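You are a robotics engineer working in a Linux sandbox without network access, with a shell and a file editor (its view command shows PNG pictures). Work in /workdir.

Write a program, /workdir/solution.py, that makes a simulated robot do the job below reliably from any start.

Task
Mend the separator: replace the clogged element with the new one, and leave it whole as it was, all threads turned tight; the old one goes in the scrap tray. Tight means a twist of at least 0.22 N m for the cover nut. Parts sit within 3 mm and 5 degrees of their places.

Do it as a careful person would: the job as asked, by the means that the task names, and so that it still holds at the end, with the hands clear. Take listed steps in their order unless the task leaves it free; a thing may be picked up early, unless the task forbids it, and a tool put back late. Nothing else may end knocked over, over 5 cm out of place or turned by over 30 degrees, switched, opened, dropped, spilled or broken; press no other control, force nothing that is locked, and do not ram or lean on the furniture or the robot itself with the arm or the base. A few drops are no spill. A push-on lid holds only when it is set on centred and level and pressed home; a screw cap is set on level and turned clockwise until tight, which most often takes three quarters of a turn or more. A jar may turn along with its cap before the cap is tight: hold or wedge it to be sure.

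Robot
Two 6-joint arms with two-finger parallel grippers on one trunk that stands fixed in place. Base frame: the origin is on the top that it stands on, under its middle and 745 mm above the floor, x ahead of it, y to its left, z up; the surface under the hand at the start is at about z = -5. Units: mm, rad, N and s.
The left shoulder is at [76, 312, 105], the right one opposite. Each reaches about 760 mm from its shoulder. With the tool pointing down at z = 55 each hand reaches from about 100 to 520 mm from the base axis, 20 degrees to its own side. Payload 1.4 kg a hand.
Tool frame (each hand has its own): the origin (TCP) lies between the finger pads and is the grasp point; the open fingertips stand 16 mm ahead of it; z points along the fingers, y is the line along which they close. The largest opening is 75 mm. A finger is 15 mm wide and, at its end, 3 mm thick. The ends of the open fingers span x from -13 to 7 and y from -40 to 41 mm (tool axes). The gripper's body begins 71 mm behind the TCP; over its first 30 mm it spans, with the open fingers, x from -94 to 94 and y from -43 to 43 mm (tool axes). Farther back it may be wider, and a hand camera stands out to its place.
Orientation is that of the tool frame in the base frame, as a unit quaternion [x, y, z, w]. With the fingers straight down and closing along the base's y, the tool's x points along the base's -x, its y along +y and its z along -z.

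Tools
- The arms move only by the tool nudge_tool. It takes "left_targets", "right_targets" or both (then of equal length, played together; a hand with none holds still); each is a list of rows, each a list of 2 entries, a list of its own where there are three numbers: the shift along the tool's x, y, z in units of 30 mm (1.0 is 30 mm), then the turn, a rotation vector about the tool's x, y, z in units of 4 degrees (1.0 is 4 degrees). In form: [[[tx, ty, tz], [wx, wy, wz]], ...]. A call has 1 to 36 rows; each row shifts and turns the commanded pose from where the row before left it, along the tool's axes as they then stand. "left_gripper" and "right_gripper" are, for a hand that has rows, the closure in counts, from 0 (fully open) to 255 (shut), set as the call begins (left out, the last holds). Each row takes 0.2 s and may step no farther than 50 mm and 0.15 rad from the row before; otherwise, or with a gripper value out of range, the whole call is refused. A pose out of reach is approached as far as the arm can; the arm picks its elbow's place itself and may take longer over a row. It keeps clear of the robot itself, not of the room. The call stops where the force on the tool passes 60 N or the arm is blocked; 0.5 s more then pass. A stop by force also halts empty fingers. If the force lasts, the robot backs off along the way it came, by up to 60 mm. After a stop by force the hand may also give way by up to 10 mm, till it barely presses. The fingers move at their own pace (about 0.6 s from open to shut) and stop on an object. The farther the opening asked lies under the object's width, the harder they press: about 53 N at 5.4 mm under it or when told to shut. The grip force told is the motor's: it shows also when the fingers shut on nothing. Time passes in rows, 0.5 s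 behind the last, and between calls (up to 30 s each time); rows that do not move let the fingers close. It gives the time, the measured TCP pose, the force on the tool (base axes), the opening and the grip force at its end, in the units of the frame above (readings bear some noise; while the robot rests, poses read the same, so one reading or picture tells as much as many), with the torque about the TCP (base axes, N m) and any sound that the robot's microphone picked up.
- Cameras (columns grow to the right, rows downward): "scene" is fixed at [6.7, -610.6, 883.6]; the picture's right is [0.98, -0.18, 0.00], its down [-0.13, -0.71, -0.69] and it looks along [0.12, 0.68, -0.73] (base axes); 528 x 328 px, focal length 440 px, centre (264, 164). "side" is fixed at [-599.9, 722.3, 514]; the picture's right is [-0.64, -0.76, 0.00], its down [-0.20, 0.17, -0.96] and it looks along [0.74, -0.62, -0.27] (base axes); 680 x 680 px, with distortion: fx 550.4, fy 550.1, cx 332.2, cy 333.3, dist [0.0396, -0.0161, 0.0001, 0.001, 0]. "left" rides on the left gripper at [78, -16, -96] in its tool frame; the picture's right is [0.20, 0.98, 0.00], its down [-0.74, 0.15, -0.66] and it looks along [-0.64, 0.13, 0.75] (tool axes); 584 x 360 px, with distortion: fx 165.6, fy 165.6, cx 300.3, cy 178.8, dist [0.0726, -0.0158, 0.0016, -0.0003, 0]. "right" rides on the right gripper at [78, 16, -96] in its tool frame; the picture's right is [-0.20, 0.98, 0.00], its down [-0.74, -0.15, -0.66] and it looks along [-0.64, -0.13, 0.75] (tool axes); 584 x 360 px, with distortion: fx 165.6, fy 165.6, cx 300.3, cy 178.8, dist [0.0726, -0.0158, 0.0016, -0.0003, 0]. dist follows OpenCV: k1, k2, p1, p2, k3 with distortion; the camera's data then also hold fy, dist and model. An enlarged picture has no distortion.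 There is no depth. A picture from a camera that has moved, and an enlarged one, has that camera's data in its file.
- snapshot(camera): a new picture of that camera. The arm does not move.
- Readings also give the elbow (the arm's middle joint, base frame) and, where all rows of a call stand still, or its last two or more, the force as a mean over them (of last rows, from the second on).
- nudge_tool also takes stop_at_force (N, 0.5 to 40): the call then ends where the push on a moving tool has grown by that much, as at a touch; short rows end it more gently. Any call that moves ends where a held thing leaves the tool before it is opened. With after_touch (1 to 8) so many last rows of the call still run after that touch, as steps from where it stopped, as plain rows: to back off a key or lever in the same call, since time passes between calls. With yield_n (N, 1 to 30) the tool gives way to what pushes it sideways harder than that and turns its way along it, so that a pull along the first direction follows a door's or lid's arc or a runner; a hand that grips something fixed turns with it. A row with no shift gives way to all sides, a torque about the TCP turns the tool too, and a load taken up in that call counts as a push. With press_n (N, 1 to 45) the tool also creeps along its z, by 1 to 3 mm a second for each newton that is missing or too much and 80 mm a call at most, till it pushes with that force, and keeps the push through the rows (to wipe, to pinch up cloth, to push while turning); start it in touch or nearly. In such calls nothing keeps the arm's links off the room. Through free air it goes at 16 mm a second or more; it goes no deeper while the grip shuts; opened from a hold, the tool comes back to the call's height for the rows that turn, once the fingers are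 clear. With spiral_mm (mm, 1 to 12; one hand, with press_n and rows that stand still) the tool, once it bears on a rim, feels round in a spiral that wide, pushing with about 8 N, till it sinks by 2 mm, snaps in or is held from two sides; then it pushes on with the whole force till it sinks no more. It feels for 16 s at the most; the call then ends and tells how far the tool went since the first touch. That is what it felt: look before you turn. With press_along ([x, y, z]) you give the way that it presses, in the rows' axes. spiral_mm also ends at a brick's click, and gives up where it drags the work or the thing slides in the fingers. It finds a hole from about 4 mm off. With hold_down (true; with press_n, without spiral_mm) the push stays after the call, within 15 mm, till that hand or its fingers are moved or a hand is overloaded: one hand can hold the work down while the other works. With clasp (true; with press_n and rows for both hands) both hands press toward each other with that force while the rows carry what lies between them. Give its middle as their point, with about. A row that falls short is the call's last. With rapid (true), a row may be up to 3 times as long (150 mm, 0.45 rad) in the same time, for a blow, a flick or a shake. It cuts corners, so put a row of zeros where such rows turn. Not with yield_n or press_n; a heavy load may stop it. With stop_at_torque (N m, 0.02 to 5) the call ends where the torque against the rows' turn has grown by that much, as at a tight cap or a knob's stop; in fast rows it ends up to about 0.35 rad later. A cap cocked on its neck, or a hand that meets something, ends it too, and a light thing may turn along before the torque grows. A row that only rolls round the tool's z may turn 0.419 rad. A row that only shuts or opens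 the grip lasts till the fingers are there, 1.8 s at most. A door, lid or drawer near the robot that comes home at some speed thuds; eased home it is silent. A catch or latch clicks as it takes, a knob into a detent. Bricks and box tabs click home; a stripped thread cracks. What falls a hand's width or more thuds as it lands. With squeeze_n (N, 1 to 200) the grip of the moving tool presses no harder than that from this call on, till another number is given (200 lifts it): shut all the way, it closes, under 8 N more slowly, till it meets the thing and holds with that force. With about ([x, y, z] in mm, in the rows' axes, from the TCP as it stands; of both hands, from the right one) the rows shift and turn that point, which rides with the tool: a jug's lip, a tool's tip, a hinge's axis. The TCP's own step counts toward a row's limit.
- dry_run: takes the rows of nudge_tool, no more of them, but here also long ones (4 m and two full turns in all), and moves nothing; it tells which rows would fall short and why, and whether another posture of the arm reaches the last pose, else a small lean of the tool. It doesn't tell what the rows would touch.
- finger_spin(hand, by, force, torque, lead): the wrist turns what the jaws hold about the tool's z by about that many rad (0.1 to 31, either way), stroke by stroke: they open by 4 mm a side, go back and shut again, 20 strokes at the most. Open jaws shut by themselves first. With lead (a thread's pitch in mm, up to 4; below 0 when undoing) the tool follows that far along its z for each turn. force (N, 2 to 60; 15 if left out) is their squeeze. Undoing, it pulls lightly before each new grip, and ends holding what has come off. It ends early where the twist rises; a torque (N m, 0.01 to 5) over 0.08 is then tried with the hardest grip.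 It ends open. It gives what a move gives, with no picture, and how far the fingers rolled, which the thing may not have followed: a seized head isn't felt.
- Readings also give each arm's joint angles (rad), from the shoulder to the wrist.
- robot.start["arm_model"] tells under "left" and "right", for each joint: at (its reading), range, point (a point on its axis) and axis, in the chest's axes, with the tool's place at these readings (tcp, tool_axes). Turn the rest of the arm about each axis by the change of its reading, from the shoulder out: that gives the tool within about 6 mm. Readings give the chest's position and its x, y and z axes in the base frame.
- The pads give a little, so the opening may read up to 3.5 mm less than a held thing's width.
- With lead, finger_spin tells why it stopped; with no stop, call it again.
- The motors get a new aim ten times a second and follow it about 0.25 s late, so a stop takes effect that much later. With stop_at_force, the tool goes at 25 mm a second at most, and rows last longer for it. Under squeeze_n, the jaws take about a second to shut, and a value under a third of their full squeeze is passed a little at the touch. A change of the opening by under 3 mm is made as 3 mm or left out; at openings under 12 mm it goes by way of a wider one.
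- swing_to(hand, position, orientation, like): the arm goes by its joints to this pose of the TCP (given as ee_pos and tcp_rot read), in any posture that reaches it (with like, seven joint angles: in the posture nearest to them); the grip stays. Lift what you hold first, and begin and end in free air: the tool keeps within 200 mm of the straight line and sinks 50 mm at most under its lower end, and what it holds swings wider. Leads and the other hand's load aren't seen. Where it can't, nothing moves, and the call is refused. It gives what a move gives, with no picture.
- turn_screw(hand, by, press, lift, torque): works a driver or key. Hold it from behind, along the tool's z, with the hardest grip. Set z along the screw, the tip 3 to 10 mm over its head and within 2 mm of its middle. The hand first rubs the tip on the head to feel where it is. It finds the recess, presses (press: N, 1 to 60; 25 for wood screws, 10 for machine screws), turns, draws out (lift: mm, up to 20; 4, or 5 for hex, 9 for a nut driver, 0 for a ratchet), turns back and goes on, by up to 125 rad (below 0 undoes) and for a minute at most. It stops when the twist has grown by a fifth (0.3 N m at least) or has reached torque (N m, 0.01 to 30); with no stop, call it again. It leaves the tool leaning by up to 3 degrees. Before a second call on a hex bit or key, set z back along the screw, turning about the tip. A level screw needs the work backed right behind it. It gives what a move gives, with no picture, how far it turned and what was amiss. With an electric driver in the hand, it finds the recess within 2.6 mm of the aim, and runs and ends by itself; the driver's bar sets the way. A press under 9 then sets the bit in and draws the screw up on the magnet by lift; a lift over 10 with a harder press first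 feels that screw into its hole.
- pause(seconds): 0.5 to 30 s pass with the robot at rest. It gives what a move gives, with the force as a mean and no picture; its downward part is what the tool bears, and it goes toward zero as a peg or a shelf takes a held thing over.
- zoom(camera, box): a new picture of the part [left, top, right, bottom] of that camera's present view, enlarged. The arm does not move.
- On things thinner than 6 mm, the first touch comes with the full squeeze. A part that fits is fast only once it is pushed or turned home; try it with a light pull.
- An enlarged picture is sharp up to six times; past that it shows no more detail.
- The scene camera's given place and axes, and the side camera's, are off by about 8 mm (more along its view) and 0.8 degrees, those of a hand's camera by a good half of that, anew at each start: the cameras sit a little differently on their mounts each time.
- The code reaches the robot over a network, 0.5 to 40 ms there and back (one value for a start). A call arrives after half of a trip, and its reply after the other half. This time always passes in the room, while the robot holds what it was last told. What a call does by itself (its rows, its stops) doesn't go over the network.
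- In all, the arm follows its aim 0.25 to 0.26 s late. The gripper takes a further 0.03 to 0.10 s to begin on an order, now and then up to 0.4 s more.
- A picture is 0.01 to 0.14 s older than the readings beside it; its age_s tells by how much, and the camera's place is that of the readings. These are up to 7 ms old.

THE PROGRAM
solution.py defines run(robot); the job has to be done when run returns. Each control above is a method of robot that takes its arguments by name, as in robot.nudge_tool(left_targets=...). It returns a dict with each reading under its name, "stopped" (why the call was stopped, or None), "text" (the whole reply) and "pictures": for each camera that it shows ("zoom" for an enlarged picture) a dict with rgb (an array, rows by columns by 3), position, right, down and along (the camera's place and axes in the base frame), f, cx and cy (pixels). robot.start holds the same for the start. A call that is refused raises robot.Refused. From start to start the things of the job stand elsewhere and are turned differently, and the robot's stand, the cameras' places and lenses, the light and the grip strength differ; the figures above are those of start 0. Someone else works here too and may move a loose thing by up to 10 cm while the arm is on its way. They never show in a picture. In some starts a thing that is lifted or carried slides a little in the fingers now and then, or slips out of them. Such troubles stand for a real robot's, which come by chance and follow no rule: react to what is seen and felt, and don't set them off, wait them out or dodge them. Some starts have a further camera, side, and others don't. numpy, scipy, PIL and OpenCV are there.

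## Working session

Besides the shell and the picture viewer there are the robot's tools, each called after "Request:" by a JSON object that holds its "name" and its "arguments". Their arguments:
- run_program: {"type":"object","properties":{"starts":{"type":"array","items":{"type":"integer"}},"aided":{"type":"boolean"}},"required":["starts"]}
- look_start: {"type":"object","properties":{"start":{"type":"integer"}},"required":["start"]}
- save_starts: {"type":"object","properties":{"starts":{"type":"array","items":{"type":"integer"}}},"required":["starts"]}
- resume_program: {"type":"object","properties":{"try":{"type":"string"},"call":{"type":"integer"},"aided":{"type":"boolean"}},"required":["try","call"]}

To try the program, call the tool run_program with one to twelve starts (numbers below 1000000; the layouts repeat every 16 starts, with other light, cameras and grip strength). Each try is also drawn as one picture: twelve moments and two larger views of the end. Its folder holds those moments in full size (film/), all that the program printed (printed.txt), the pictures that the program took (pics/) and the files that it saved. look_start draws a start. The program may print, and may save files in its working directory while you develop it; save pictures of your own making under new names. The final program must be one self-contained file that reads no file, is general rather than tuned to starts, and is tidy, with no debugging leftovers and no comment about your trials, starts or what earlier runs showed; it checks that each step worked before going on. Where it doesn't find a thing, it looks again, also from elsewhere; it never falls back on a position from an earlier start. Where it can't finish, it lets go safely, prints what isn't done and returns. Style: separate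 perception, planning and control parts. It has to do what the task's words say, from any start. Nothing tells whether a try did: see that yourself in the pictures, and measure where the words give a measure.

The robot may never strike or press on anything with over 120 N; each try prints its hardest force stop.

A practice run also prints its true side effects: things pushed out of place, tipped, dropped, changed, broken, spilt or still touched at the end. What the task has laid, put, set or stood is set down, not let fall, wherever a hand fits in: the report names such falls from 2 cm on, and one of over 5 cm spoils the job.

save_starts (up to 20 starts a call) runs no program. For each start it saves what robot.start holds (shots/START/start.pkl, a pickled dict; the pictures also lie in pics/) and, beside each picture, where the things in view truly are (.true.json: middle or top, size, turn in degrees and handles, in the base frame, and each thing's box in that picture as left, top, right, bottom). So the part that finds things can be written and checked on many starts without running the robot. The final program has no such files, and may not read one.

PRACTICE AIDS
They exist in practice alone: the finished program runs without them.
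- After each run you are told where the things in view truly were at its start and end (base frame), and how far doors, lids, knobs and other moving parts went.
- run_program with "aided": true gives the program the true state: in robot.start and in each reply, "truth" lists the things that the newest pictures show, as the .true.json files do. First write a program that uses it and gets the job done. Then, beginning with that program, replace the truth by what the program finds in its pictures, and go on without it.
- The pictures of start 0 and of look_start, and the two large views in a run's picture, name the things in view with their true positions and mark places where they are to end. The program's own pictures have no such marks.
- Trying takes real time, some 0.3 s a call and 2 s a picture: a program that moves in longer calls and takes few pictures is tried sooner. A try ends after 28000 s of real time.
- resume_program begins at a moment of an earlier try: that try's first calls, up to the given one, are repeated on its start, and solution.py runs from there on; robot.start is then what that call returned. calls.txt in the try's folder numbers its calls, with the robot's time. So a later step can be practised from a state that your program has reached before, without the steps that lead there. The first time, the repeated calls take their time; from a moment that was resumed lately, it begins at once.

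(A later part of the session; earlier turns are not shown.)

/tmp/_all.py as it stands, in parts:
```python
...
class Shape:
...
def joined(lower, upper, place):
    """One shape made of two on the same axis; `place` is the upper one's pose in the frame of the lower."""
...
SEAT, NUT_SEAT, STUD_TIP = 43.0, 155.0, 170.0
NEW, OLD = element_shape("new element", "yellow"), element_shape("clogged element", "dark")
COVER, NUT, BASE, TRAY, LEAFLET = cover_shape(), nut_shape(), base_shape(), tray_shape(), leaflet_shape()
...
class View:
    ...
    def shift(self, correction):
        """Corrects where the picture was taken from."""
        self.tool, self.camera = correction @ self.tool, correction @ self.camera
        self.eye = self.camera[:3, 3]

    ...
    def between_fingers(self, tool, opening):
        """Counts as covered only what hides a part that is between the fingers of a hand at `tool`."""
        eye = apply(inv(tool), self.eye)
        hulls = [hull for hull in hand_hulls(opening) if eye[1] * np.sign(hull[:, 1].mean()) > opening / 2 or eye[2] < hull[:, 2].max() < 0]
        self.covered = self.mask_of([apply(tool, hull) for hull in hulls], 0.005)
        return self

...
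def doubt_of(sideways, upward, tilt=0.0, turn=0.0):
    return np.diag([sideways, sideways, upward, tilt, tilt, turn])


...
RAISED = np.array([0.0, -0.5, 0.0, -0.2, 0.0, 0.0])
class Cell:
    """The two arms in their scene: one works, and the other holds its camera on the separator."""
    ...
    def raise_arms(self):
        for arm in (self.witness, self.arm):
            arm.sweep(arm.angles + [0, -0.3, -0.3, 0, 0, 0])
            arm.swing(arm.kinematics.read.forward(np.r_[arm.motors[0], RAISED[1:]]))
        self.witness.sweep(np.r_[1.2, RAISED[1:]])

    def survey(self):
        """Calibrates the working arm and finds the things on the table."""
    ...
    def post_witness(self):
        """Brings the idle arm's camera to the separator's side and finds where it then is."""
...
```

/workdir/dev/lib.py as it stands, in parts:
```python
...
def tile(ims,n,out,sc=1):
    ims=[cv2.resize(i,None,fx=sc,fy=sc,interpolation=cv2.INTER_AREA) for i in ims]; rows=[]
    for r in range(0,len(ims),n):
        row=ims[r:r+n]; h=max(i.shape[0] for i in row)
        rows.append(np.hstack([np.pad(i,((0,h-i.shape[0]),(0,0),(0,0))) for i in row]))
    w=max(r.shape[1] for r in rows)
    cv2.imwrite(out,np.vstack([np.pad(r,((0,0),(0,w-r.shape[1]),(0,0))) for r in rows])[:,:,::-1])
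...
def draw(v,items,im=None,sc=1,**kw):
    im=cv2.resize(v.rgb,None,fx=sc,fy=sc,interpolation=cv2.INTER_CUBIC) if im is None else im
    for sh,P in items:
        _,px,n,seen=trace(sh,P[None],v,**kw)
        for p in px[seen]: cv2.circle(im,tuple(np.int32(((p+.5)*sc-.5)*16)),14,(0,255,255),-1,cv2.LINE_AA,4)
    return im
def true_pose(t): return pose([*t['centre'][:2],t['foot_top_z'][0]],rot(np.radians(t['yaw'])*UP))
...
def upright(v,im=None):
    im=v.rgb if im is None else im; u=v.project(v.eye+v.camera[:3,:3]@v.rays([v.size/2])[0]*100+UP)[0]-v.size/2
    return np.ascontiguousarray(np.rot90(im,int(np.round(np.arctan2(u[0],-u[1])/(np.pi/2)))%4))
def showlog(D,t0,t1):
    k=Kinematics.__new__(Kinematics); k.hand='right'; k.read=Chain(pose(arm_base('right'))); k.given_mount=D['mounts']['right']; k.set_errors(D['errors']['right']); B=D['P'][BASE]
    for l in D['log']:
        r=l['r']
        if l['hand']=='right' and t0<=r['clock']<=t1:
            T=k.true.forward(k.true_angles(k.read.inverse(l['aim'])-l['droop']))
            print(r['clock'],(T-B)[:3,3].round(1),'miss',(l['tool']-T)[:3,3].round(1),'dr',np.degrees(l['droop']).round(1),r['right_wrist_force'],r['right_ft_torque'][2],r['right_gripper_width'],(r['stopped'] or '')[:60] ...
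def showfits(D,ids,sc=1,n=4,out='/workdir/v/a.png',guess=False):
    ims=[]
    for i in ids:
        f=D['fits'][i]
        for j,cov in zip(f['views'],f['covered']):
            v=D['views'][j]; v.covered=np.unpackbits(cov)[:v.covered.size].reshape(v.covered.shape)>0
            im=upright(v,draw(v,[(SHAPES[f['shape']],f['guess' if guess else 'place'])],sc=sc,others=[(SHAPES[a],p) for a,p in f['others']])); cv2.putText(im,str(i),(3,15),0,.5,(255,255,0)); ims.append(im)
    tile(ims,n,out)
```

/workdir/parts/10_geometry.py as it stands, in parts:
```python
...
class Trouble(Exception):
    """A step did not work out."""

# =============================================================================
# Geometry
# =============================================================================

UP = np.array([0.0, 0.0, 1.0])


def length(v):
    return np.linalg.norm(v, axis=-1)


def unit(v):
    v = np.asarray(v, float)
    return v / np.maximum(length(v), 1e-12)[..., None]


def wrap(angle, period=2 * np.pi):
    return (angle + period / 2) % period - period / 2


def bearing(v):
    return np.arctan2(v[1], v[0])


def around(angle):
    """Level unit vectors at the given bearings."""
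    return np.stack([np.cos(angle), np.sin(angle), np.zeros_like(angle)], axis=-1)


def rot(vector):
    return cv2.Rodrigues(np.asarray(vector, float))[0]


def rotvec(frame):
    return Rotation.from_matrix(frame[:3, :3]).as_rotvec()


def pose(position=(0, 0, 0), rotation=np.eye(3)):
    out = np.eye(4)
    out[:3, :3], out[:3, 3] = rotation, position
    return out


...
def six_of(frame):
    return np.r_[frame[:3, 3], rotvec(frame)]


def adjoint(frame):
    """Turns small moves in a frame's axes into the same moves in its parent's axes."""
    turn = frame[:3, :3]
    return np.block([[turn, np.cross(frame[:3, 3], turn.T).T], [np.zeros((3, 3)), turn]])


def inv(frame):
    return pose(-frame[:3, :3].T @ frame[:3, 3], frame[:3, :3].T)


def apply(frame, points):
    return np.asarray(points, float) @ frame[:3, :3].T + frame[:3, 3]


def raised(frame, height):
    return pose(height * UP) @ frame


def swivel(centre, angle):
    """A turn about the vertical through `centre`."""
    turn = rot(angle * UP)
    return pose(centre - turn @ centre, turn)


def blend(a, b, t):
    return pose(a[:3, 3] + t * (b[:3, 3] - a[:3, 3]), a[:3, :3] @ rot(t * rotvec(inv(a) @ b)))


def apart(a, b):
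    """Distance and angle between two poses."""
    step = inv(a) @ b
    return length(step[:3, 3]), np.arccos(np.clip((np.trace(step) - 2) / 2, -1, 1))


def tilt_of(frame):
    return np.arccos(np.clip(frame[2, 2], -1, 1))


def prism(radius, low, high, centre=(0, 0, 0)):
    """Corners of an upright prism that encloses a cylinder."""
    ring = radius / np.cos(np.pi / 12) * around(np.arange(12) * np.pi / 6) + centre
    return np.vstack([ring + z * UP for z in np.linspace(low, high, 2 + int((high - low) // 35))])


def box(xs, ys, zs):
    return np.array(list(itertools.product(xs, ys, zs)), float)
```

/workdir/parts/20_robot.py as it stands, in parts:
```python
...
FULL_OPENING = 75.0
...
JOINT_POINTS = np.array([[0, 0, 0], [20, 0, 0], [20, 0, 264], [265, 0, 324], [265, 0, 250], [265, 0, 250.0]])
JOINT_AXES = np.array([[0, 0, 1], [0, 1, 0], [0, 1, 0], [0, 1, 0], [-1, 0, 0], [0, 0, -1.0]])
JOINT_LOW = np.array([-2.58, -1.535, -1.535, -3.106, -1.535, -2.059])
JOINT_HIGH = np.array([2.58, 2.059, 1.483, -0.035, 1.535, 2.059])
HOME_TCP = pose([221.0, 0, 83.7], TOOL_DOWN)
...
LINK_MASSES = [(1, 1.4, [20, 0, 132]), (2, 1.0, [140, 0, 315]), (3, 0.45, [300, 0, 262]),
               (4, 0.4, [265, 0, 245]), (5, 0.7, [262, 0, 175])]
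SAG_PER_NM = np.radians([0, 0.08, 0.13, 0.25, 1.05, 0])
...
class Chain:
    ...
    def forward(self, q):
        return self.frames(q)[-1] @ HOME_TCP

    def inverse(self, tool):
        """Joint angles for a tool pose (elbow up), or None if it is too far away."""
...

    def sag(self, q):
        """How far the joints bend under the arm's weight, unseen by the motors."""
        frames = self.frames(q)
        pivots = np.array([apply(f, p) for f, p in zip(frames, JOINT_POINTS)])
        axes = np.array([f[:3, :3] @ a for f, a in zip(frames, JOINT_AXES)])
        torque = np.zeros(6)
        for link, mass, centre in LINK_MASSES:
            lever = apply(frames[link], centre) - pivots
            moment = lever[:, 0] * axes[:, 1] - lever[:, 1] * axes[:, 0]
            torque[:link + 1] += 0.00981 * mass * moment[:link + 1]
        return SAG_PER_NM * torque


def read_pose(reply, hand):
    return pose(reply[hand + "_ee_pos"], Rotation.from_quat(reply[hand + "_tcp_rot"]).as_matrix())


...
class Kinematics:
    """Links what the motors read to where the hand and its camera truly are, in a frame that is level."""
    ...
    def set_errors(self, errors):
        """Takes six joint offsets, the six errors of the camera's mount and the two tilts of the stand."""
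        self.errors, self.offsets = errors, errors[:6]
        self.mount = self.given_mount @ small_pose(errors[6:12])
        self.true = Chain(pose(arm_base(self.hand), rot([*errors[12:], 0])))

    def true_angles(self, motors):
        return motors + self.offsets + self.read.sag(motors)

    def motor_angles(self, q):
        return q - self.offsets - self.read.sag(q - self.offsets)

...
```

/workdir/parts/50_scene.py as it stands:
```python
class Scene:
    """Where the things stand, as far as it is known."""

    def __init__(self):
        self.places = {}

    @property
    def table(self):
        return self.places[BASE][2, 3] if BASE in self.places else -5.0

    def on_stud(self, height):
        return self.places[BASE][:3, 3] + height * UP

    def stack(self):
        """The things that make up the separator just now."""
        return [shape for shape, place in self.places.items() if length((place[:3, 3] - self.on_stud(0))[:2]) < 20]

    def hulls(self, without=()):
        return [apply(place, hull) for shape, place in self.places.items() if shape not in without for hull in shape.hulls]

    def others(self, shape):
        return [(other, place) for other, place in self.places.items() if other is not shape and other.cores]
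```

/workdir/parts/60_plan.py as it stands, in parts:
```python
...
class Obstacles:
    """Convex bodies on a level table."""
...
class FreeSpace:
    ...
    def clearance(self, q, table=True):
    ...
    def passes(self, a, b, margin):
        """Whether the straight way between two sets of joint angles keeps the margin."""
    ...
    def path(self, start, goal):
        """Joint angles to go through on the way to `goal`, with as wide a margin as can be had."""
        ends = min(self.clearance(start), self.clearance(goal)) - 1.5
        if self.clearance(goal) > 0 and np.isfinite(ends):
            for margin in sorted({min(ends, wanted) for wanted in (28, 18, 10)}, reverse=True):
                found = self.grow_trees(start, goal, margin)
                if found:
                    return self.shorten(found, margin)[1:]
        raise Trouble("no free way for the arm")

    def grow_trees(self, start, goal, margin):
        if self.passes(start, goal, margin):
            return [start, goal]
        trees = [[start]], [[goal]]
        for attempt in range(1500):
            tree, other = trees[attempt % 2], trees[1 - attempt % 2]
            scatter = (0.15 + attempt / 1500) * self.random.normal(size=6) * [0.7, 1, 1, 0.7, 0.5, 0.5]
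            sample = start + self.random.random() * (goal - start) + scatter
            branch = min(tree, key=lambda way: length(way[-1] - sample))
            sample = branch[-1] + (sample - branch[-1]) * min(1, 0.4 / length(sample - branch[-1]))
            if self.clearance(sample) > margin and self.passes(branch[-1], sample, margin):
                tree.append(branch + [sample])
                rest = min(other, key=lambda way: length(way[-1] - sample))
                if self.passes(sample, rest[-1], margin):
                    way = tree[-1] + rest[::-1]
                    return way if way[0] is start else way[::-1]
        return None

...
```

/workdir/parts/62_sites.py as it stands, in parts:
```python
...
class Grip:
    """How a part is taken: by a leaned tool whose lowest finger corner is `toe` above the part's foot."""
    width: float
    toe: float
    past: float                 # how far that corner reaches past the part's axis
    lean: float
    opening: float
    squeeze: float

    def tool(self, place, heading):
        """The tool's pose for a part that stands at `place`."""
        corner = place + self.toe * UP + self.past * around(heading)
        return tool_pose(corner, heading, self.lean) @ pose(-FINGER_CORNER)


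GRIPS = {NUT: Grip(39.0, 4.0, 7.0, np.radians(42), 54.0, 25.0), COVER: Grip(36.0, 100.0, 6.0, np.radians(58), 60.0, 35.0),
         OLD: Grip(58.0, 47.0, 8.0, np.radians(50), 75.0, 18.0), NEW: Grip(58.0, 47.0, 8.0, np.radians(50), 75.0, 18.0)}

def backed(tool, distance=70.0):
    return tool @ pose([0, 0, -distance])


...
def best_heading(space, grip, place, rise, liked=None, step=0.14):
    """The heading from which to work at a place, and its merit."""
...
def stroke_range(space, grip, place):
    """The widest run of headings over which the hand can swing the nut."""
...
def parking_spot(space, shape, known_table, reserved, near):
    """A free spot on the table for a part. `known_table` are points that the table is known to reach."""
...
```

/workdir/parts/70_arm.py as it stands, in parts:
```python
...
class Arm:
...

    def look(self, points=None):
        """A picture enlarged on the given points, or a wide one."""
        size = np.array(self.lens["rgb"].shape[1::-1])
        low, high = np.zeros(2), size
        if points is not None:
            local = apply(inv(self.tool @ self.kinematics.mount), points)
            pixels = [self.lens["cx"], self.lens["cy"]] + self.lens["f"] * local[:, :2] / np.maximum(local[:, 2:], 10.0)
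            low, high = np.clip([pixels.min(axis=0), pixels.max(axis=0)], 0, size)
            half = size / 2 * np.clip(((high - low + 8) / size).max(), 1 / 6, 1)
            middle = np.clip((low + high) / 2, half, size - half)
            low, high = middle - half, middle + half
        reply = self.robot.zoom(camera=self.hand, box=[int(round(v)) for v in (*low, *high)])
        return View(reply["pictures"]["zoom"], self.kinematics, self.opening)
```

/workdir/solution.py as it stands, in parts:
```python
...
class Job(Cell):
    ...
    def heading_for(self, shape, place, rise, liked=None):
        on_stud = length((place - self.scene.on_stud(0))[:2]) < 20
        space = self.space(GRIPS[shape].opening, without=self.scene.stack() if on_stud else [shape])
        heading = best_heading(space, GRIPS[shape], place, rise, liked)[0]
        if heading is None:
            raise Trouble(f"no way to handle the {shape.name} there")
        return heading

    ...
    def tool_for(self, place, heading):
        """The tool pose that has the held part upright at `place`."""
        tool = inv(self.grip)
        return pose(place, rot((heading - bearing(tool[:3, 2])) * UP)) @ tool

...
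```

```bash
cd /workdir
python - <<'E'
import re
p='/workdir/parts/20_robot.py'; s=open(p).read()
old=s[s.index("    def sag(self, q):"):s.index("def read_pose")]
new='''    def torques(self, q, masses):
        """What gravity does to the joints (N m) through masses given as link, kg and centre."""
        frames = self.frames(q)
        pivots = np.array([apply(f, p) for f, p in zip(frames, JOINT_POINTS)])
        axes = np.array([f[:3, :3] @ a for f, a in zip(frames, JOINT_AXES)])
        torques = np.zeros(6)
        for link, mass, centre in masses:
            lever = apply(frames[link], centre) - pivots
            moment = lever[:, 0] * axes[:, 1] - lever[:, 1] * axes[:, 0]
            torques[:link + 1] += 0.00981 * mass * moment[:link + 1]
        return torques

    def sag(self, q):
        """How far the joints bend under the arm's weight, unseen by the motors."""
        return SAG_PER_NM * self.torques(q, LINK_MASSES)


'''
open(p,'w').write(s.replace(old,new))
p='/workdir/parts/70_arm.py'; s=open(p).read()
look=s[s.index("    def look(self"):]
new='''# =============================================================================
# Control: the arm and its camera
# =============================================================================

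class Arm:
    """Moves one arm to true poses, making up for its calibration and for the friction and droop of its soft joints."""

    ROWS_PER_CALL = 36
    FRICTION = np.radians([0.1, 0.25, 0.3, 0.25, 0.2, 0.25])
    GIVE_PER_NM = 1 / np.array([80, 80, 80, 20, 10, 10])

    def __init__(self, robot, hand):
        self.robot, self.hand, self.reply = robot, hand, robot.start
        self.kinematics = Kinematics(hand, robot.start)
        self.lens = robot.start["pictures"][hand]
        self.payload = 0.0
        self.take_up(self.reading)

    def take_up(self, aim):
        """Goes on from a commanded pose that the robot has set itself."""
        self.aim = aim
        self.wanted = self.led = self.kinematics.read.inverse(aim)
        self.droop, self.trend = np.zeros(6), np.zeros(6)

    @property
    def reading(self):
        return read_pose(self.reply, self.hand)

    @property
    def motors(self):
        return self.kinematics.read.inverse(self.reading)

    @property
    def tool(self):
        """Where the tool truly is."""
        return self.kinematics.true_pose(self.reading)

    @property
    def angles(self):
        return self.kinematics.true_angles(self.wanted)

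    @property
    def target(self):
        """Where the tool is meant to be."""
        return self.kinematics.true.forward(self.angles)

    @property
    def opening(self):
        return self.reply[self.hand + "_gripper_width"]

    @property
    def twist(self):
        """The torque that resists a clockwise turn about the vertical."""
        return self.reply[self.hand + "_ft_torque"][2]

    def send(self, aims, **options):
        """Plays commanded poses, one a row."""
        aims = [part for pair in zip([self.aim] + aims, aims) for part in steps_between(*pair, 45, 0.145)]
        for first in range(0, len(aims), self.ROWS_PER_CALL):
            batch = aims[first:first + self.ROWS_PER_CALL]
            moves = [six_of(inv(before) @ after) for before, after in zip([self.aim] + batch, batch)]
            rows = [[(move[:3] / 30).tolist(), (np.degrees(move[3:]) / 4).tolist()] for move in moves]
            self.command("nudge_tool", batch[-1], **{self.hand + "_targets": rows}, **options)

    def command(self, control, aim, **arguments):
        try:
            self.reply = getattr(self.robot, control)(**arguments)
        except self.robot.Refused as refusal:
            self.take_up(self.aim)
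            raise Trouble(f"a move was refused: {refusal}")
        self.aim = aim
        if self.reply["stopped"]:
            self.take_up(self.reading)
            raise Trouble(self.reply["stopped"])

    def swing(self, aim):
        """An absolute move through free air; after it the commanded pose is known exactly."""
        orientation = Rotation.from_matrix(aim[:3, :3]).as_quat()
        self.command("swing_to", aim, hand=self.hand, position=aim[:3, 3].tolist(), orientation=orientation.tolist())
        self.take_up(aim)

    def open(self, opening):
        if abs(opening - self.opening) > 2:
            self.send([self.aim] * 3, **{self.hand + "_gripper": int(round(255 * (1 - opening / FULL_OPENING)))})

    def shut(self, squeeze):
        self.send([self.aim] * 7, squeeze_n=squeeze, **{self.hand + "_gripper": 255})

    def aim_at(self, q):
        """Makes `q` the next target, and returns the pose to command for it."""
        read = self.kinematics.read
        self.wanted = self.kinematics.motor_angles(q)
        led = self.wanted + self.droop - self.GIVE_PER_NM * read.torques(q, [(5, self.payload, HOME_TCP[:3, 3])])
        self.trend, self.led = np.clip(self.trend + (led - self.led) / 0.004, -1, 1), led
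        return read.forward(np.clip(led + self.FRICTION * self.trend, JOINT_LOW, JOINT_HIGH))

    def follow(self, tools):
        postures = [self.kinematics.true.inverse(tool) for tool in tools]
        if any(q is None for q in postures):
            raise Trouble("a pose is out of reach")
        self.send([self.aim_at(q) for q in postures])

    def line(self, goal):
        self.follow(steps_between(self.target, goal, 12, 0.08))

    def sweep(self, goal):
        """Goes straight in joint space, easing in and out."""
        start = self.angles
        for count in itertools.count(1):
            shares = np.arange(count + 1) / count
            shares -= 0.6 * np.sin(2 * np.pi * shares) / (2 * np.pi)
            tools = [self.kinematics.true.forward(start + t * (goal - start)) for t in shares]
            if (np.array([apart(a, b) for a, b in zip(tools, tools[1:])]) < [32, 0.125]).all():
                return self.follow(tools[1:])

    def travel(self, space, goal):
        way = space.path(self.angles, goal)
        if not self.payload:
            self.droop = np.zeros(6)
        for q in way:
            self.sweep(q)

    def learn_droop(self):
        self.droop = np.clip(self.droop + 0.5 * (self.wanted - self.motors), -0.1, 0.1)

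    def glide(self, goal, step, lag):
        """Goes straight in short, corrected steps. Returns False where the tool is held back by more than `lag`."""
        way = unit((goal - self.target)[:3, 3])
        for tool in steps_between(self.target, goal, step, 0.05):
            self.learn_droop()
            self.follow([tool])
            if (tool - self.tool)[:3, 3] @ way > lag:
                return False
        return True

    def settle(self, goal, tolerance, point=(0, 0, 0)):
        """Goes to a goal in free air and corrects the aim till `point` of the tool frame rests there."""
        self.line(goal)
        for _ in range(7):
            if length(apply(goal, point) - apply(self.tool, point)) < tolerance and apart(goal, self.tool)[1] < 0.012 * tolerance:
                break
            self.learn_droop()
            self.follow([goal])

    def relax(self):
        """Stays where the tool is, neither pushing nor carrying."""
        self.payload = 0.0
        self.send([self.reading])
        self.take_up(self.aim)

'''
open(p,'w').write(new+look)
p='/workdir/parts/10_geometry.py'; s=open(p).read()
s=s.replace('''def tilt_of(''','''def steps_between(a, b, distance, angle):
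    """Even steps from one pose to another, none longer than `distance` and `angle`."""
    count = 1 + int((np.array(apart(a, b)) / [distance, angle]).max())
    return [blend(a, b, (i + 1) / count) for i in range(count)]


def tilt_of(''')
open(p,'w').write(s)
p='/workdir/parts/60_plan.py'; s=open(p).read()
s=s.replace('''                found = self.grow_trees(start, goal, margin)
''','''                found = self.plain_way(start, goal, margin) or self.grow_trees(start, goal, margin)
''').replace('''    def grow_trees(self, start, goal, margin):
        if self.passes(start, goal, margin):
            return [start, goal]
''','''    def plain_way(self, start, goal, margin):
        """The straight way, or else the lowest one that goes up, across and down."""
        if self.passes(start, goal, margin):
            return [start, goal]
        chain = self.kinematics.true
        ends = [chain.forward(q) for q in (start, goal)]
        for level in max(tool[2, 3] for tool in ends) + np.arange(0, 150, 35):
            way = [start, *(chain.inverse(raised(tool, level - tool[2, 3])) for tool in ends), goal]
            if all(self.clearance(q) > margin for q in way) and all(self.passes(a, b, margin) for a, b in zip(way, way[1:])):
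                return way
        return None

    def grow_trees(self, start, goal, margin):
''')
open(p,'w').write(s)
p='/workdir/parts/50_scene.py'; s=open(p).read()
s=s.replace('''    def hulls(self''','''    def separator(self, without=None):
        """The separator as it stands, as one shape."""
        whole = BASE
        for shape in self.stack():
            if shape not in (BASE, without):
                whole = joined(whole, shape, inv(self.places[BASE]) @ self.places[shape])
        return whole

    def hulls(self''')
open(p,'w').write(s)
p='/workdir/parts/62_sites.py'; s=open(p).read()
s=s.replace("    squeeze: float\n","    squeeze: float\n    mass: float\n").replace("54.0, 25.0)","54.0, 25.0, 0.03)").replace("60.0, 35.0)","60.0, 35.0, 0.15)").replace("75.0, 18.0)","75.0, 18.0, 0.08)")
open(p,'w').write(s)
E
cat > parts/80_job.py <<'E'
class Job(Cell):
    def __init__(self, robot):
        super().__init__(robot)
        self.held, self.grip = None, None

    @property
    def heading(self):
        return bearing(self.arm.target[:3, 2])

    def load(self):
        return apply(self.grip, np.vstack(self.held.hulls)) if self.held else ()

    def go(self, tool):
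        self.arm.travel(self.space(self.arm.opening, self.load()), self.arm.kinematics.true.inverse(tool))

    def heading_for(self, shape, place, rise, liked=None):
        on_stud = length((place - self.scene.on_stud(0))[:2]) < 20
        space = self.space(GRIPS[shape].opening, without=self.scene.stack() if on_stud else [shape])
        heading = best_heading(space, GRIPS[shape], place, rise, liked)[0]
        if heading is None:
            raise Trouble(f"no way to handle the {shape.name} there")
        return heading

    def register(self, view, shape, guess):
        """Corrects where a picture was taken from by the separator in it. Returns whether that shows."""
        base = self.scene.places[BASE]
        sighting = fit(self.scene.separator(shape), base, [view], doubt_of(1.5, 1.5), [(shape, guess)])
        if sighting.score > 0.15:
            view.shift(base @ inv(sighting.place))
        return sighting.score > 0.15

    def sight(self, shape, guess, doubt):
        """Measures a part that is before or between the fingers."""
        arm, scene = self.arm, self.scene
        frame = apply(guess, prism(shape.radius + 10, -12, shape.height + 10))
        at_stud = length((guess[:3, 3] - scene.on_stud(0))[:2]) < 40
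        if at_stud:
            frame = np.vstack([frame, prism(35, 110, STUD_TIP + 5, scene.on_stud(0))])
        views = [a.look(frame).between_fingers(arm.tool, arm.opening) for a in ([arm, self.witness] if at_stud else [arm])]
        if at_stud:
            views = [view for view in views if self.register(view, shape, guess) or view is views[0]]
        for widening in (1, 3):
            sighting = fit(shape, guess, views, widening * doubt, scene.others(shape))
            if sighting.score > 0.25:
                return sighting.place
        raise Trouble(f"the {shape.name} is not where it should be")

    def take(self, shape, rise):
        arm, grip, place = self.arm, GRIPS[shape], self.scene.places[shape]
        heading = self.heading_for(shape, place[:3, 3], rise)
        arm.open(grip.opening)
        self.go(backed(grip.tool(place[:3, 3], heading)))
        for distance in (15, 0):
            place = self.scene.places[shape] = self.sight(shape, place, doubt_of(2, 1, 0, 0.3))
            arm.settle(backed(grip.tool(place[:3, 3], heading), distance), 1.0 + distance / 10)
        arm.shut(grip.squeeze)
        if abs(arm.opening + 1.5 - grip.width) > 3.5:
            raise Trouble(f"the fingers missed the {shape.name}")
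        self.hold(shape)
        self.lift(rise)

    def hold(self, shape):
        self.held, self.grip = shape, inv(self.arm.tool) @ self.scene.places.pop(shape)
        self.arm.payload = GRIPS[shape].mass

    def regard(self):
        doubt = adjoint(inv(self.grip)) @ np.diag([2, 1.5, 2, 0.01, 0.04, 0.01])
        self.grip = inv(self.arm.tool) @ self.sight(self.held, self.arm.tool @ self.grip, doubt)
        return self.arm.tool @ self.grip

    def tool_for(self, place, heading):
        """The tool pose that has the held part upright at `place`."""
        tool = inv(self.grip)
        return pose(place, rot((heading - bearing(tool[:3, 2])) * UP)) @ tool

    def lift(self, rise):
        start = self.arm.target
        for height, step in ((12, 4), (rise, 10)):
            if not self.arm.glide(raised(start, height), step, 25):
                raise Trouble(f"the {self.held.name} does not come up")
        self.regard()

    def lower(self, place):
        """Lowers the held part till it bears on something, and returns how far above `place` that is."""
        arm, tool = self.arm, self.tool_for(place, self.heading)
        if arm.glide(raised(tool, 6), 8, 7):
            arm.glide(raised(tool, -14), 2, 4)
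        return (arm.tool - tool)[2, 3]

    def let_go(self):
        arm, shape = self.arm, self.held
        arm.relax()
        place = self.scene.places[shape] = arm.tool @ self.grip
        self.held = None
        arm.open(GRIPS[shape].opening)
        arm.line(backed(arm.target))
        self.scene.places[shape] = self.sight(shape, pose(place[:3, 3]), doubt_of(2, 1.5, 0, 0.5))

    def put(self, spot, rise):
        self.go(self.tool_for(spot + rise * UP, self.heading_for(self.held, spot, rise)))
        self.regard()
        if self.lower(spot) > 8:
            raise Trouble(f"something is in the way of the {self.held.name}")
        self.let_go()

    def centre(self, height):
        """Brings the held part upright onto the stud's axis."""
        goal, heading = self.scene.on_stud(height), self.heading
        for _ in range(5):
            self.arm.settle(self.tool_for(goal, heading), 0.7, self.grip[:3, 3])
            place = self.regard()
            if length((place[:3, 3] - goal)[:2]) < 1.0 and tilt_of(place) < 0.02:
                break

    def mount(self, gates, seat):
        """Puts the held part onto the stud, centring it above each height where it has to enter something."""
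        shape, scene = self.held, self.scene
        heading = self.heading_for(shape, scene.on_stud(seat), STUD_TIP + 22 - seat)
        self.go(self.tool_for(scene.on_stud(STUD_TIP + 22), heading))
        self.regard()
        for height in gates:
            if not self.arm.glide(self.tool_for(scene.on_stud(height + 7), heading), 8, 9):
                raise Trouble(f"the {shape.name} catches on the stud")
            self.centre(height + 7)
        if self.lower(scene.on_stud(seat)) > 3:
            raise Trouble(f"the {shape.name} does not go home")
        self.regard()

    def parking(self, shape):
        scene = self.scene
        eye = (self.witness.tool @ self.witness.kinematics.mount)[:3, 3]
        zones = [np.vstack([prism(30, 60, 200, scene.on_stud(0)), eye])]
        for other, place in [(OLD, scene.on_stud(SEAT)), (OLD, scene.places[TRAY][:3, 3])] + [(s, p[:3, 3]) for s, p in scene.places.items() if s in GRIPS]:
            tool = GRIPS[other].tool(place, self.heading_for(other, place, 60))
            zones.append(apply(tool, box((-90, 100), (-45, 45), (-125, -75))))
        feet = np.vstack(scene.hulls() + [box((20, 100), (-400, 400), (0,)), prism(50, 0, 1)])
        return parking_spot(self.space(GRIPS[shape].opening), shape, feet, Obstacles(scene.table, zones), scene.on_stud(0))

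    def arc(self, heading, rise=0.0):
        start, centre = self.arm.target, self.scene.on_stud(0)
        turn = wrap(heading - self.heading)
        count = 1 + int(max(abs(turn) / 0.12, abs(rise) / 4))
        self.arm.follow([raised(swivel(centre, t * turn) @ start, t * rise) for t in np.arange(1, count + 1) / count])

    def nut_height(self):
        place = self.scene.places[NUT] = self.sight(NUT, self.scene.places[NUT], doubt_of(0.7, 2, 0, 0.3))
        return place[2, 3] - self.scene.table

    def come_to_nut(self):
        """Returns the headings between which the hand can turn the nut."""
        scene, grip = self.scene, GRIPS[NUT]
        return stroke_range(self.space(grip.opening, without=scene.stack()), grip, scene.on_stud(NUT_SEAT))

    def regrip_nut(self, heading, squeeze):
        arm, grip = self.arm, GRIPS[NUT]
        arm.open(grip.opening)
        arm.line(raised(grip.tool(self.scene.on_stud(self.scene.places[NUT][2, 3] - self.scene.table), self.heading), 1.5))
        self.arc(heading)
        arm.settle(raised(arm.target, -1.5), 1.5)
        arm.shut(squeeze)
        if abs(arm.opening + 1.5 - grip.width) > 3.5:
            raise Trouble("the fingers missed the nut")

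    def unscrew(self):
        arm, scene, grip = self.arm, self.scene, GRIPS[NUT]
        first, last = self.come_to_nut()
        arm.open(grip.opening)
        self.go(backed(grip.tool(scene.places[NUT][:3, 3], (first + last) / 2)))
        height = self.nut_height()
        for stroke in range(70):
            self.regrip_nut(first, 50 if height < NUT_SEAT + 1 else grip.squeeze)
            self.arc(last, 6 if height > NUT_SEAT + 6 else 0.5)
            before, height = height, self.nut_height()
            if height > before + 2.2:
                break
        else:
            raise Trouble("the nut does not come off")
        self.hold(NUT)
        self.lift(STUD_TIP + 22 - height)
        self.arc((first + last) / 2)

    def tighten(self):
        arm = self.arm
        first, last = self.come_to_nut()
        firm = 0
        for stroke in range(70):
            self.regrip_nut(last, 35)
            heading = last
            while heading > first:
                heading = max(first, heading - (0.06 if firm or arm.twist > 0.25 else 0.24))
                self.arc(heading)
                if arm.twist > 0.5:
                    firm += 1
                    break
            arm.relax()
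            height = self.nut_height()
            if firm == 2:
                break
        arm.open(GRIPS[NUT].opening)
        arm.line(backed(arm.target))
        self.nut_height()

    def remove_nut(self):
        spot = self.parking(NUT)
        self.unscrew()
        self.put(spot, 35)

    def remove_cover(self):
        spot = self.parking(COVER)
        self.take(COVER, STUD_TIP + 22 - SEAT)
        self.put(spot, 35)

    def remove_old(self):
        self.take(OLD, STUD_TIP + 22 - SEAT)
        self.put(self.scene.places[TRAY][:3, 3] + 4 * UP, 60)

    def fit_new(self):
        self.take(NEW, 35)
        self.mount([STUD_TIP], SEAT)
        self.let_go()

    def fit_cover(self):
        self.take(COVER, 35)
        self.mount([125, 76], SEAT)
        self.let_go()

    def fit_nut(self):
        self.take(NUT, 35)
        self.mount([STUD_TIP], 163.7)
        self.arc(self.come_to_nut()[0])
        self.arm.relax()
        self.scene.places[NUT], self.held = self.arm.tool @ self.grip, None


E
cat > dev/dbg.py <<'E'
import pickle,time,os,traceback
np.set_printoptions(precision=2,suppress=True,linewidth=170)
def pe(e): return np.r_[np.degrees(e[:6]),e[6:9],np.degrees(e[9:])]
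def p6(T): s=six_of(T); return np.r_[s[:3],np.degrees(s[3:])].round(1)
LOG=[];VIEWS=[];NOTE=open('note.txt','w');CALLS=[0]
def note(*a): print(*a,file=NOTE,flush=True)
_command,_look=Arm.command,Arm.look
def command(self,control,aim,**o):
    CALLS[0]+=1; T=self.target; import sys; f=sys._getframe(1); names=[]
    while f and len(names)<7: names.append(f.f_code.co_name); f=f.f_back
    try: _command(self,control,aim,**o)
    except Trouble as e: note('STOP',CALLS[0],self.reply['clock'],str(e)[:90],names); raise
    finally: LOG.append(dict(hand=self.hand,aim=aim,target=T,who=names,call=CALLS[0],payload=self.payload,trend=self.trend.copy(),droop=self.droop.copy(),tool=self.tool,r={k:v for k,v in self.reply.items() if k!='pictures'}))
def look(self,points=None):
    CALLS[0]+=1; v=_look(self,points); v.hand=self.hand; v.log=len(LOG)-1; v.index=len(VIEWS)
    for old in VIEWS[-40:-30]: old.edge_maps.clear()
    VIEWS.append(v); return v
Arm.command,Arm.look=command,look
def dump(cell,**more):
    V=[dict({k:x for k,x in v.__dict__.items() if k not in('edge_maps','covered','rgb','smooth')},png=cv2.imencode('.jpg',v.rgb,[cv2.IMWRITE_JPEG_QUALITY,93,cv2.IMWRITE_JPEG_SAMPLING_FACTOR,cv2.IMWRITE_JPEG_SAMPLING_FACTOR_444])[1]) for v in VIEWS]
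    pickle.dump(dict(fits=FITS,log=LOG,views=V,errors={a.hand:a.kinematics.errors for a in (cell.arm,cell.witness)},mounts={a.hand:a.kinematics.given_mount for a in (cell.arm,cell.witness)},places={s.name:p for s,p in cell.scene.places.items()},**more),open('d.pkl','wb'))
SHAPES={s.name:s for s in (NEW,OLD,COVER,NUT,BASE,TRAY,LEAFLET)}
def save_state(cell,name):
    pickle.dump(dict(call=CALLS[0],held=cell.held and cell.held.name,grip=cell.grip,arms=[(a.kinematics.errors,a.kinematics.given_mount,{k:v for k,v in a.__dict__.items() if k in('aim','wanted','led','droop','trend','payload')},dict(a.lens,rgb=np.zeros(a.lens['rgb'].shape[:2]+(0,)))) for a in (cell.arm,cell.witness)],places={s.name:p for s,p in cell.scene.places.items()}),open(name+'.state','wb')); note('STATE',name,'call',CALLS[0],max(a.reply['clock'] for a in (cell.arm,cell.witness)))
def load_state(robot,path,cls):
    S=pickle.load(open(path,'rb')); robot.start['pictures']={h:s[3] for h,s in zip(('right','left'),S['arms'])}; cell=cls(robot); CALLS[0]=S['call']
    for a,s in zip((cell.arm,cell.witness),S['arms']):
        a.kinematics.given_mount=s[1]; a.kinematics.set_errors(s[0]); a.__dict__.update(s[2])
    cell.scene.places={SHAPES[k]:p for k,p in S['places'].items()}; cell.held=SHAPES.get(S.get("held")); cell.grip=S.get("grip"); return cell
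_fit=fit; FITS=[]
def fit(shape,guess,views,doubt,others=()):
    s=_fit(shape,guess,views,doubt,others); FITS.append(dict(shape=shape.name if shape in SHAPES.values() else shape.__dict__,guess=guess,views=[v.index for v in views],cams=[v.camera for v in views],covered=[np.packbits(v.covered) for v in views[:3]],doubt=doubt,others=[(o.name,p) for o,p in others],place=s.place,score=s.score))
    r=CELL[0].arm.reply; B=CELL[0].scene.places.get(BASE,np.eye(4))
    note(len(FITS)-1,shape.name[:7],''.join(v.hand[0] for v in views[:3]),(s.place-B)[:3,3].round(1),np.degrees(s.place[:2,2]).round(1),'d',(s.place-guess)[:3,3].round(1),'s%.2f'%s.score,r.get('right_gripper_width'),r.get('clock')); return s
CELL=[]; _init=Cell.__init__
def init(self,robot): _init(self,robot); CELL[:]=[self]
Cell.__init__=init
E
python - <<'E'
p='/workdir/dev/lib.py'; s=open(p).read()
s=s[:s.index('def showlog')]+'''def showlog(D,t0,t1):
    B=D['P'][BASE]
    for l in D['log']:
        r=l['r']
        if l['hand']=='right' and t0<=r['clock']<=t1:
            T=l['target']; w=[n for n in l['who'] if n not in('send','follow')]
            print(r['clock'],'/'.join(w[:2]),(T-B)[:3,3].round(1),'miss',(l['tool']-T)[:3,3].round(1),'dr',np.degrees(l['droop']).round(1),r['right_ft_torque'][2],r['right_gripper_width'],(r['stopped'] or '')[:60])
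def shape_of(f): return SHAPES[f['shape']] if isinstance(f['shape'],str) else Shape(**f['shape'])
def fitviews(D,i):
    f=D['fits'][i]; out=[]
    for n,(j,cam) in enumerate(zip(f['views'],f['cams'])):
        v=D['views'][j]; v.shift(cam@inv(v.camera)); out.append(v)
        if n<3: v.covered=np.unpackbits(f['covered'][n])[:v.covered.size].reshape(v.covered.shape)>0
    return out
def showfits(D,ids,sc=1,n=4,out='/workdir/v/a.png',guess=False):
    ims=[]
    for i in ids:
        f=D['fits'][i]
        for v in fitviews(D,i)[:3]:
            im=upright(v,draw(v,[(shape_of(f),f['guess' if guess else 'place'])],sc=sc,others=[(SHAPES[a],p) for a,p in f['others']])); cv2.putText(im,str(i),(3,15),0,.5,(255,255,0)); ims.append(im)
    tile(ims,n,out)
'''
open(p,'w').write(s)
E
cat > dev/e8.py <<'E'
def run(robot):
    c=Job(robot); a=c.arm
    try:
        c.raise_arms(); c.survey(); a.travel(c.space(),np.r_[0.6,RAISED[1:]]); c.post_witness()
        for step in (c.remove_nut,c.remove_cover,c.remove_old,c.fit_new,c.fit_cover,c.fit_nut,c.tighten):
            save_state(c,step.__name__); step()
        print('done')
    except Trouble as e:
        print('trouble',e); note(traceback.format_exc()); save_state(c,'end')
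    finally: dump(c)
E
sh mk.sh e8
```

```text
(no output)
```

Request:
{"name": "run_program", "arguments": {"starts": [9,0]}}

```text
start 9: the program ran to its end; ended at 1109 s after 880 calls; force stops 0; side effects: none; picture: runs/017_start9/film.png
truly, at the start (base frame, mm): new element middle [57.0, -117.0, 37.0], turned 80.0 degrees; filter cover middle [180.0, 40.0, 95.0], turned -81.0 degrees; cover nut middle [180.0, 40.0, 164.0], turned -85.0 degrees; clogged element middle [180.0, 40.0, 80.0], turned -81.0 degrees; scrap top [248.0, -192.0, 0.0], turned -81.0 degrees; scrap tray middle [248.0, -192.0, 13.0], turned -81.0 degrees; leaflet middle [446.0, 131.0, 128.0], turned -68.0 degrees
truly, at the end (base frame, mm): new element middle [180.0, 40.0, 80.0], turned 96.0 degrees; filter cover middle [180.0, 40.0, 95.0], turned -73.0 degrees; cover nut middle [180.0, 40.0, 163.0], turned -79.0 degrees; clogged element middle [247.0, -192.0, 41.0], turned -153.0 degrees; scrap top [248.0, -192.0, 0.0], turned -81.0 degrees; scrap tray middle [248.0, -192.0, 13.0], turned -81.0 degrees; leaflet middle [446.0, 131.0, 128.0], turned -68.0 degrees
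truly, parts that move: click torque wrench handle turns from 0 (shut) to 8 (open) degrees: -0 at the start, -0 to -0 on the way, -0 at the end; torque wrench head turns from -1 (shut) to 4 (open) degrees: 0 at the start, 0 to 0 on the way, 0 at the end
done

start 0: the program crashed; ended at 163 s after 58 calls; force stops 0; side effects: none; picture: runs/017_start0/film.png
truly, at the start (base frame, mm): new element middle [28.0, -112.0, 36.0], turned 161.0 degrees; filter cover middle [127.0, 111.0, 94.0], turned -83.0 degrees; cover nut middle [127.0, 111.0, 164.0], turned -174.0 degrees; clogged element middle [127.0, 111.0, 79.0], turned -83.0 degrees; scrap top [187.0, -123.0, -1.0], turned -83.0 degrees; scrap tray middle [187.0, -123.0, 12.0], turned -83.0 degrees; leaflet middle [394.0, 237.0, 127.0], turned -68.0 degrees; click torque wrench handle middle [783.0, -220.0, 290.0], turned to -0.0 degrees (shut 0.0, open 8.0)
truly, at the end (base frame, mm): new element middle [28.0, -112.0, 36.0], turned 161.0 degrees; filter cover middle [127.0, 111.0, 94.0], turned -83.0 degrees; cover nut middle [127.0, 111.0, 164.0], turned -174.0 degrees; clogged element middle [127.0, 111.0, 79.0], turned -83.0 degrees; scrap top [187.0, -123.0, -1.0], turned -83.0 degrees; scrap tray middle [187.0, -123.0, 12.0], turned -83.0 degrees; leaflet middle [394.0, 237.0, 127.0], turned -68.0 degrees
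truly, parts that move: click torque wrench handle turns from 0 (shut) to 8 (open) degrees: -0 at the start, -0 to -0 on the way, -0 at the end; torque wrench head turns from -1 (shut) to 4 (open) degrees: 0 at the start, 0 to 0 on the way, 0 at the end
Traceback (most recent call last):
  File "solution.py", line 1580, in run
    c.raise_arms(); c.survey(); a.travel(c.space(),np.r_[0.6,RAISED[1:]]); c.post_witness()
                                                                           ~~~~~~~~~~~~~~^^
  File "solution.py", line 1297, in post_witness
    self.witness.travel(space, witness_posts(space, self.arm.hand, centre)[0])
                               ~~~~~~~~~~~~~~~~~~~~~~~~~~~~~~~~~~~~~~~~~~~^^^
IndexError: list index out of range
```

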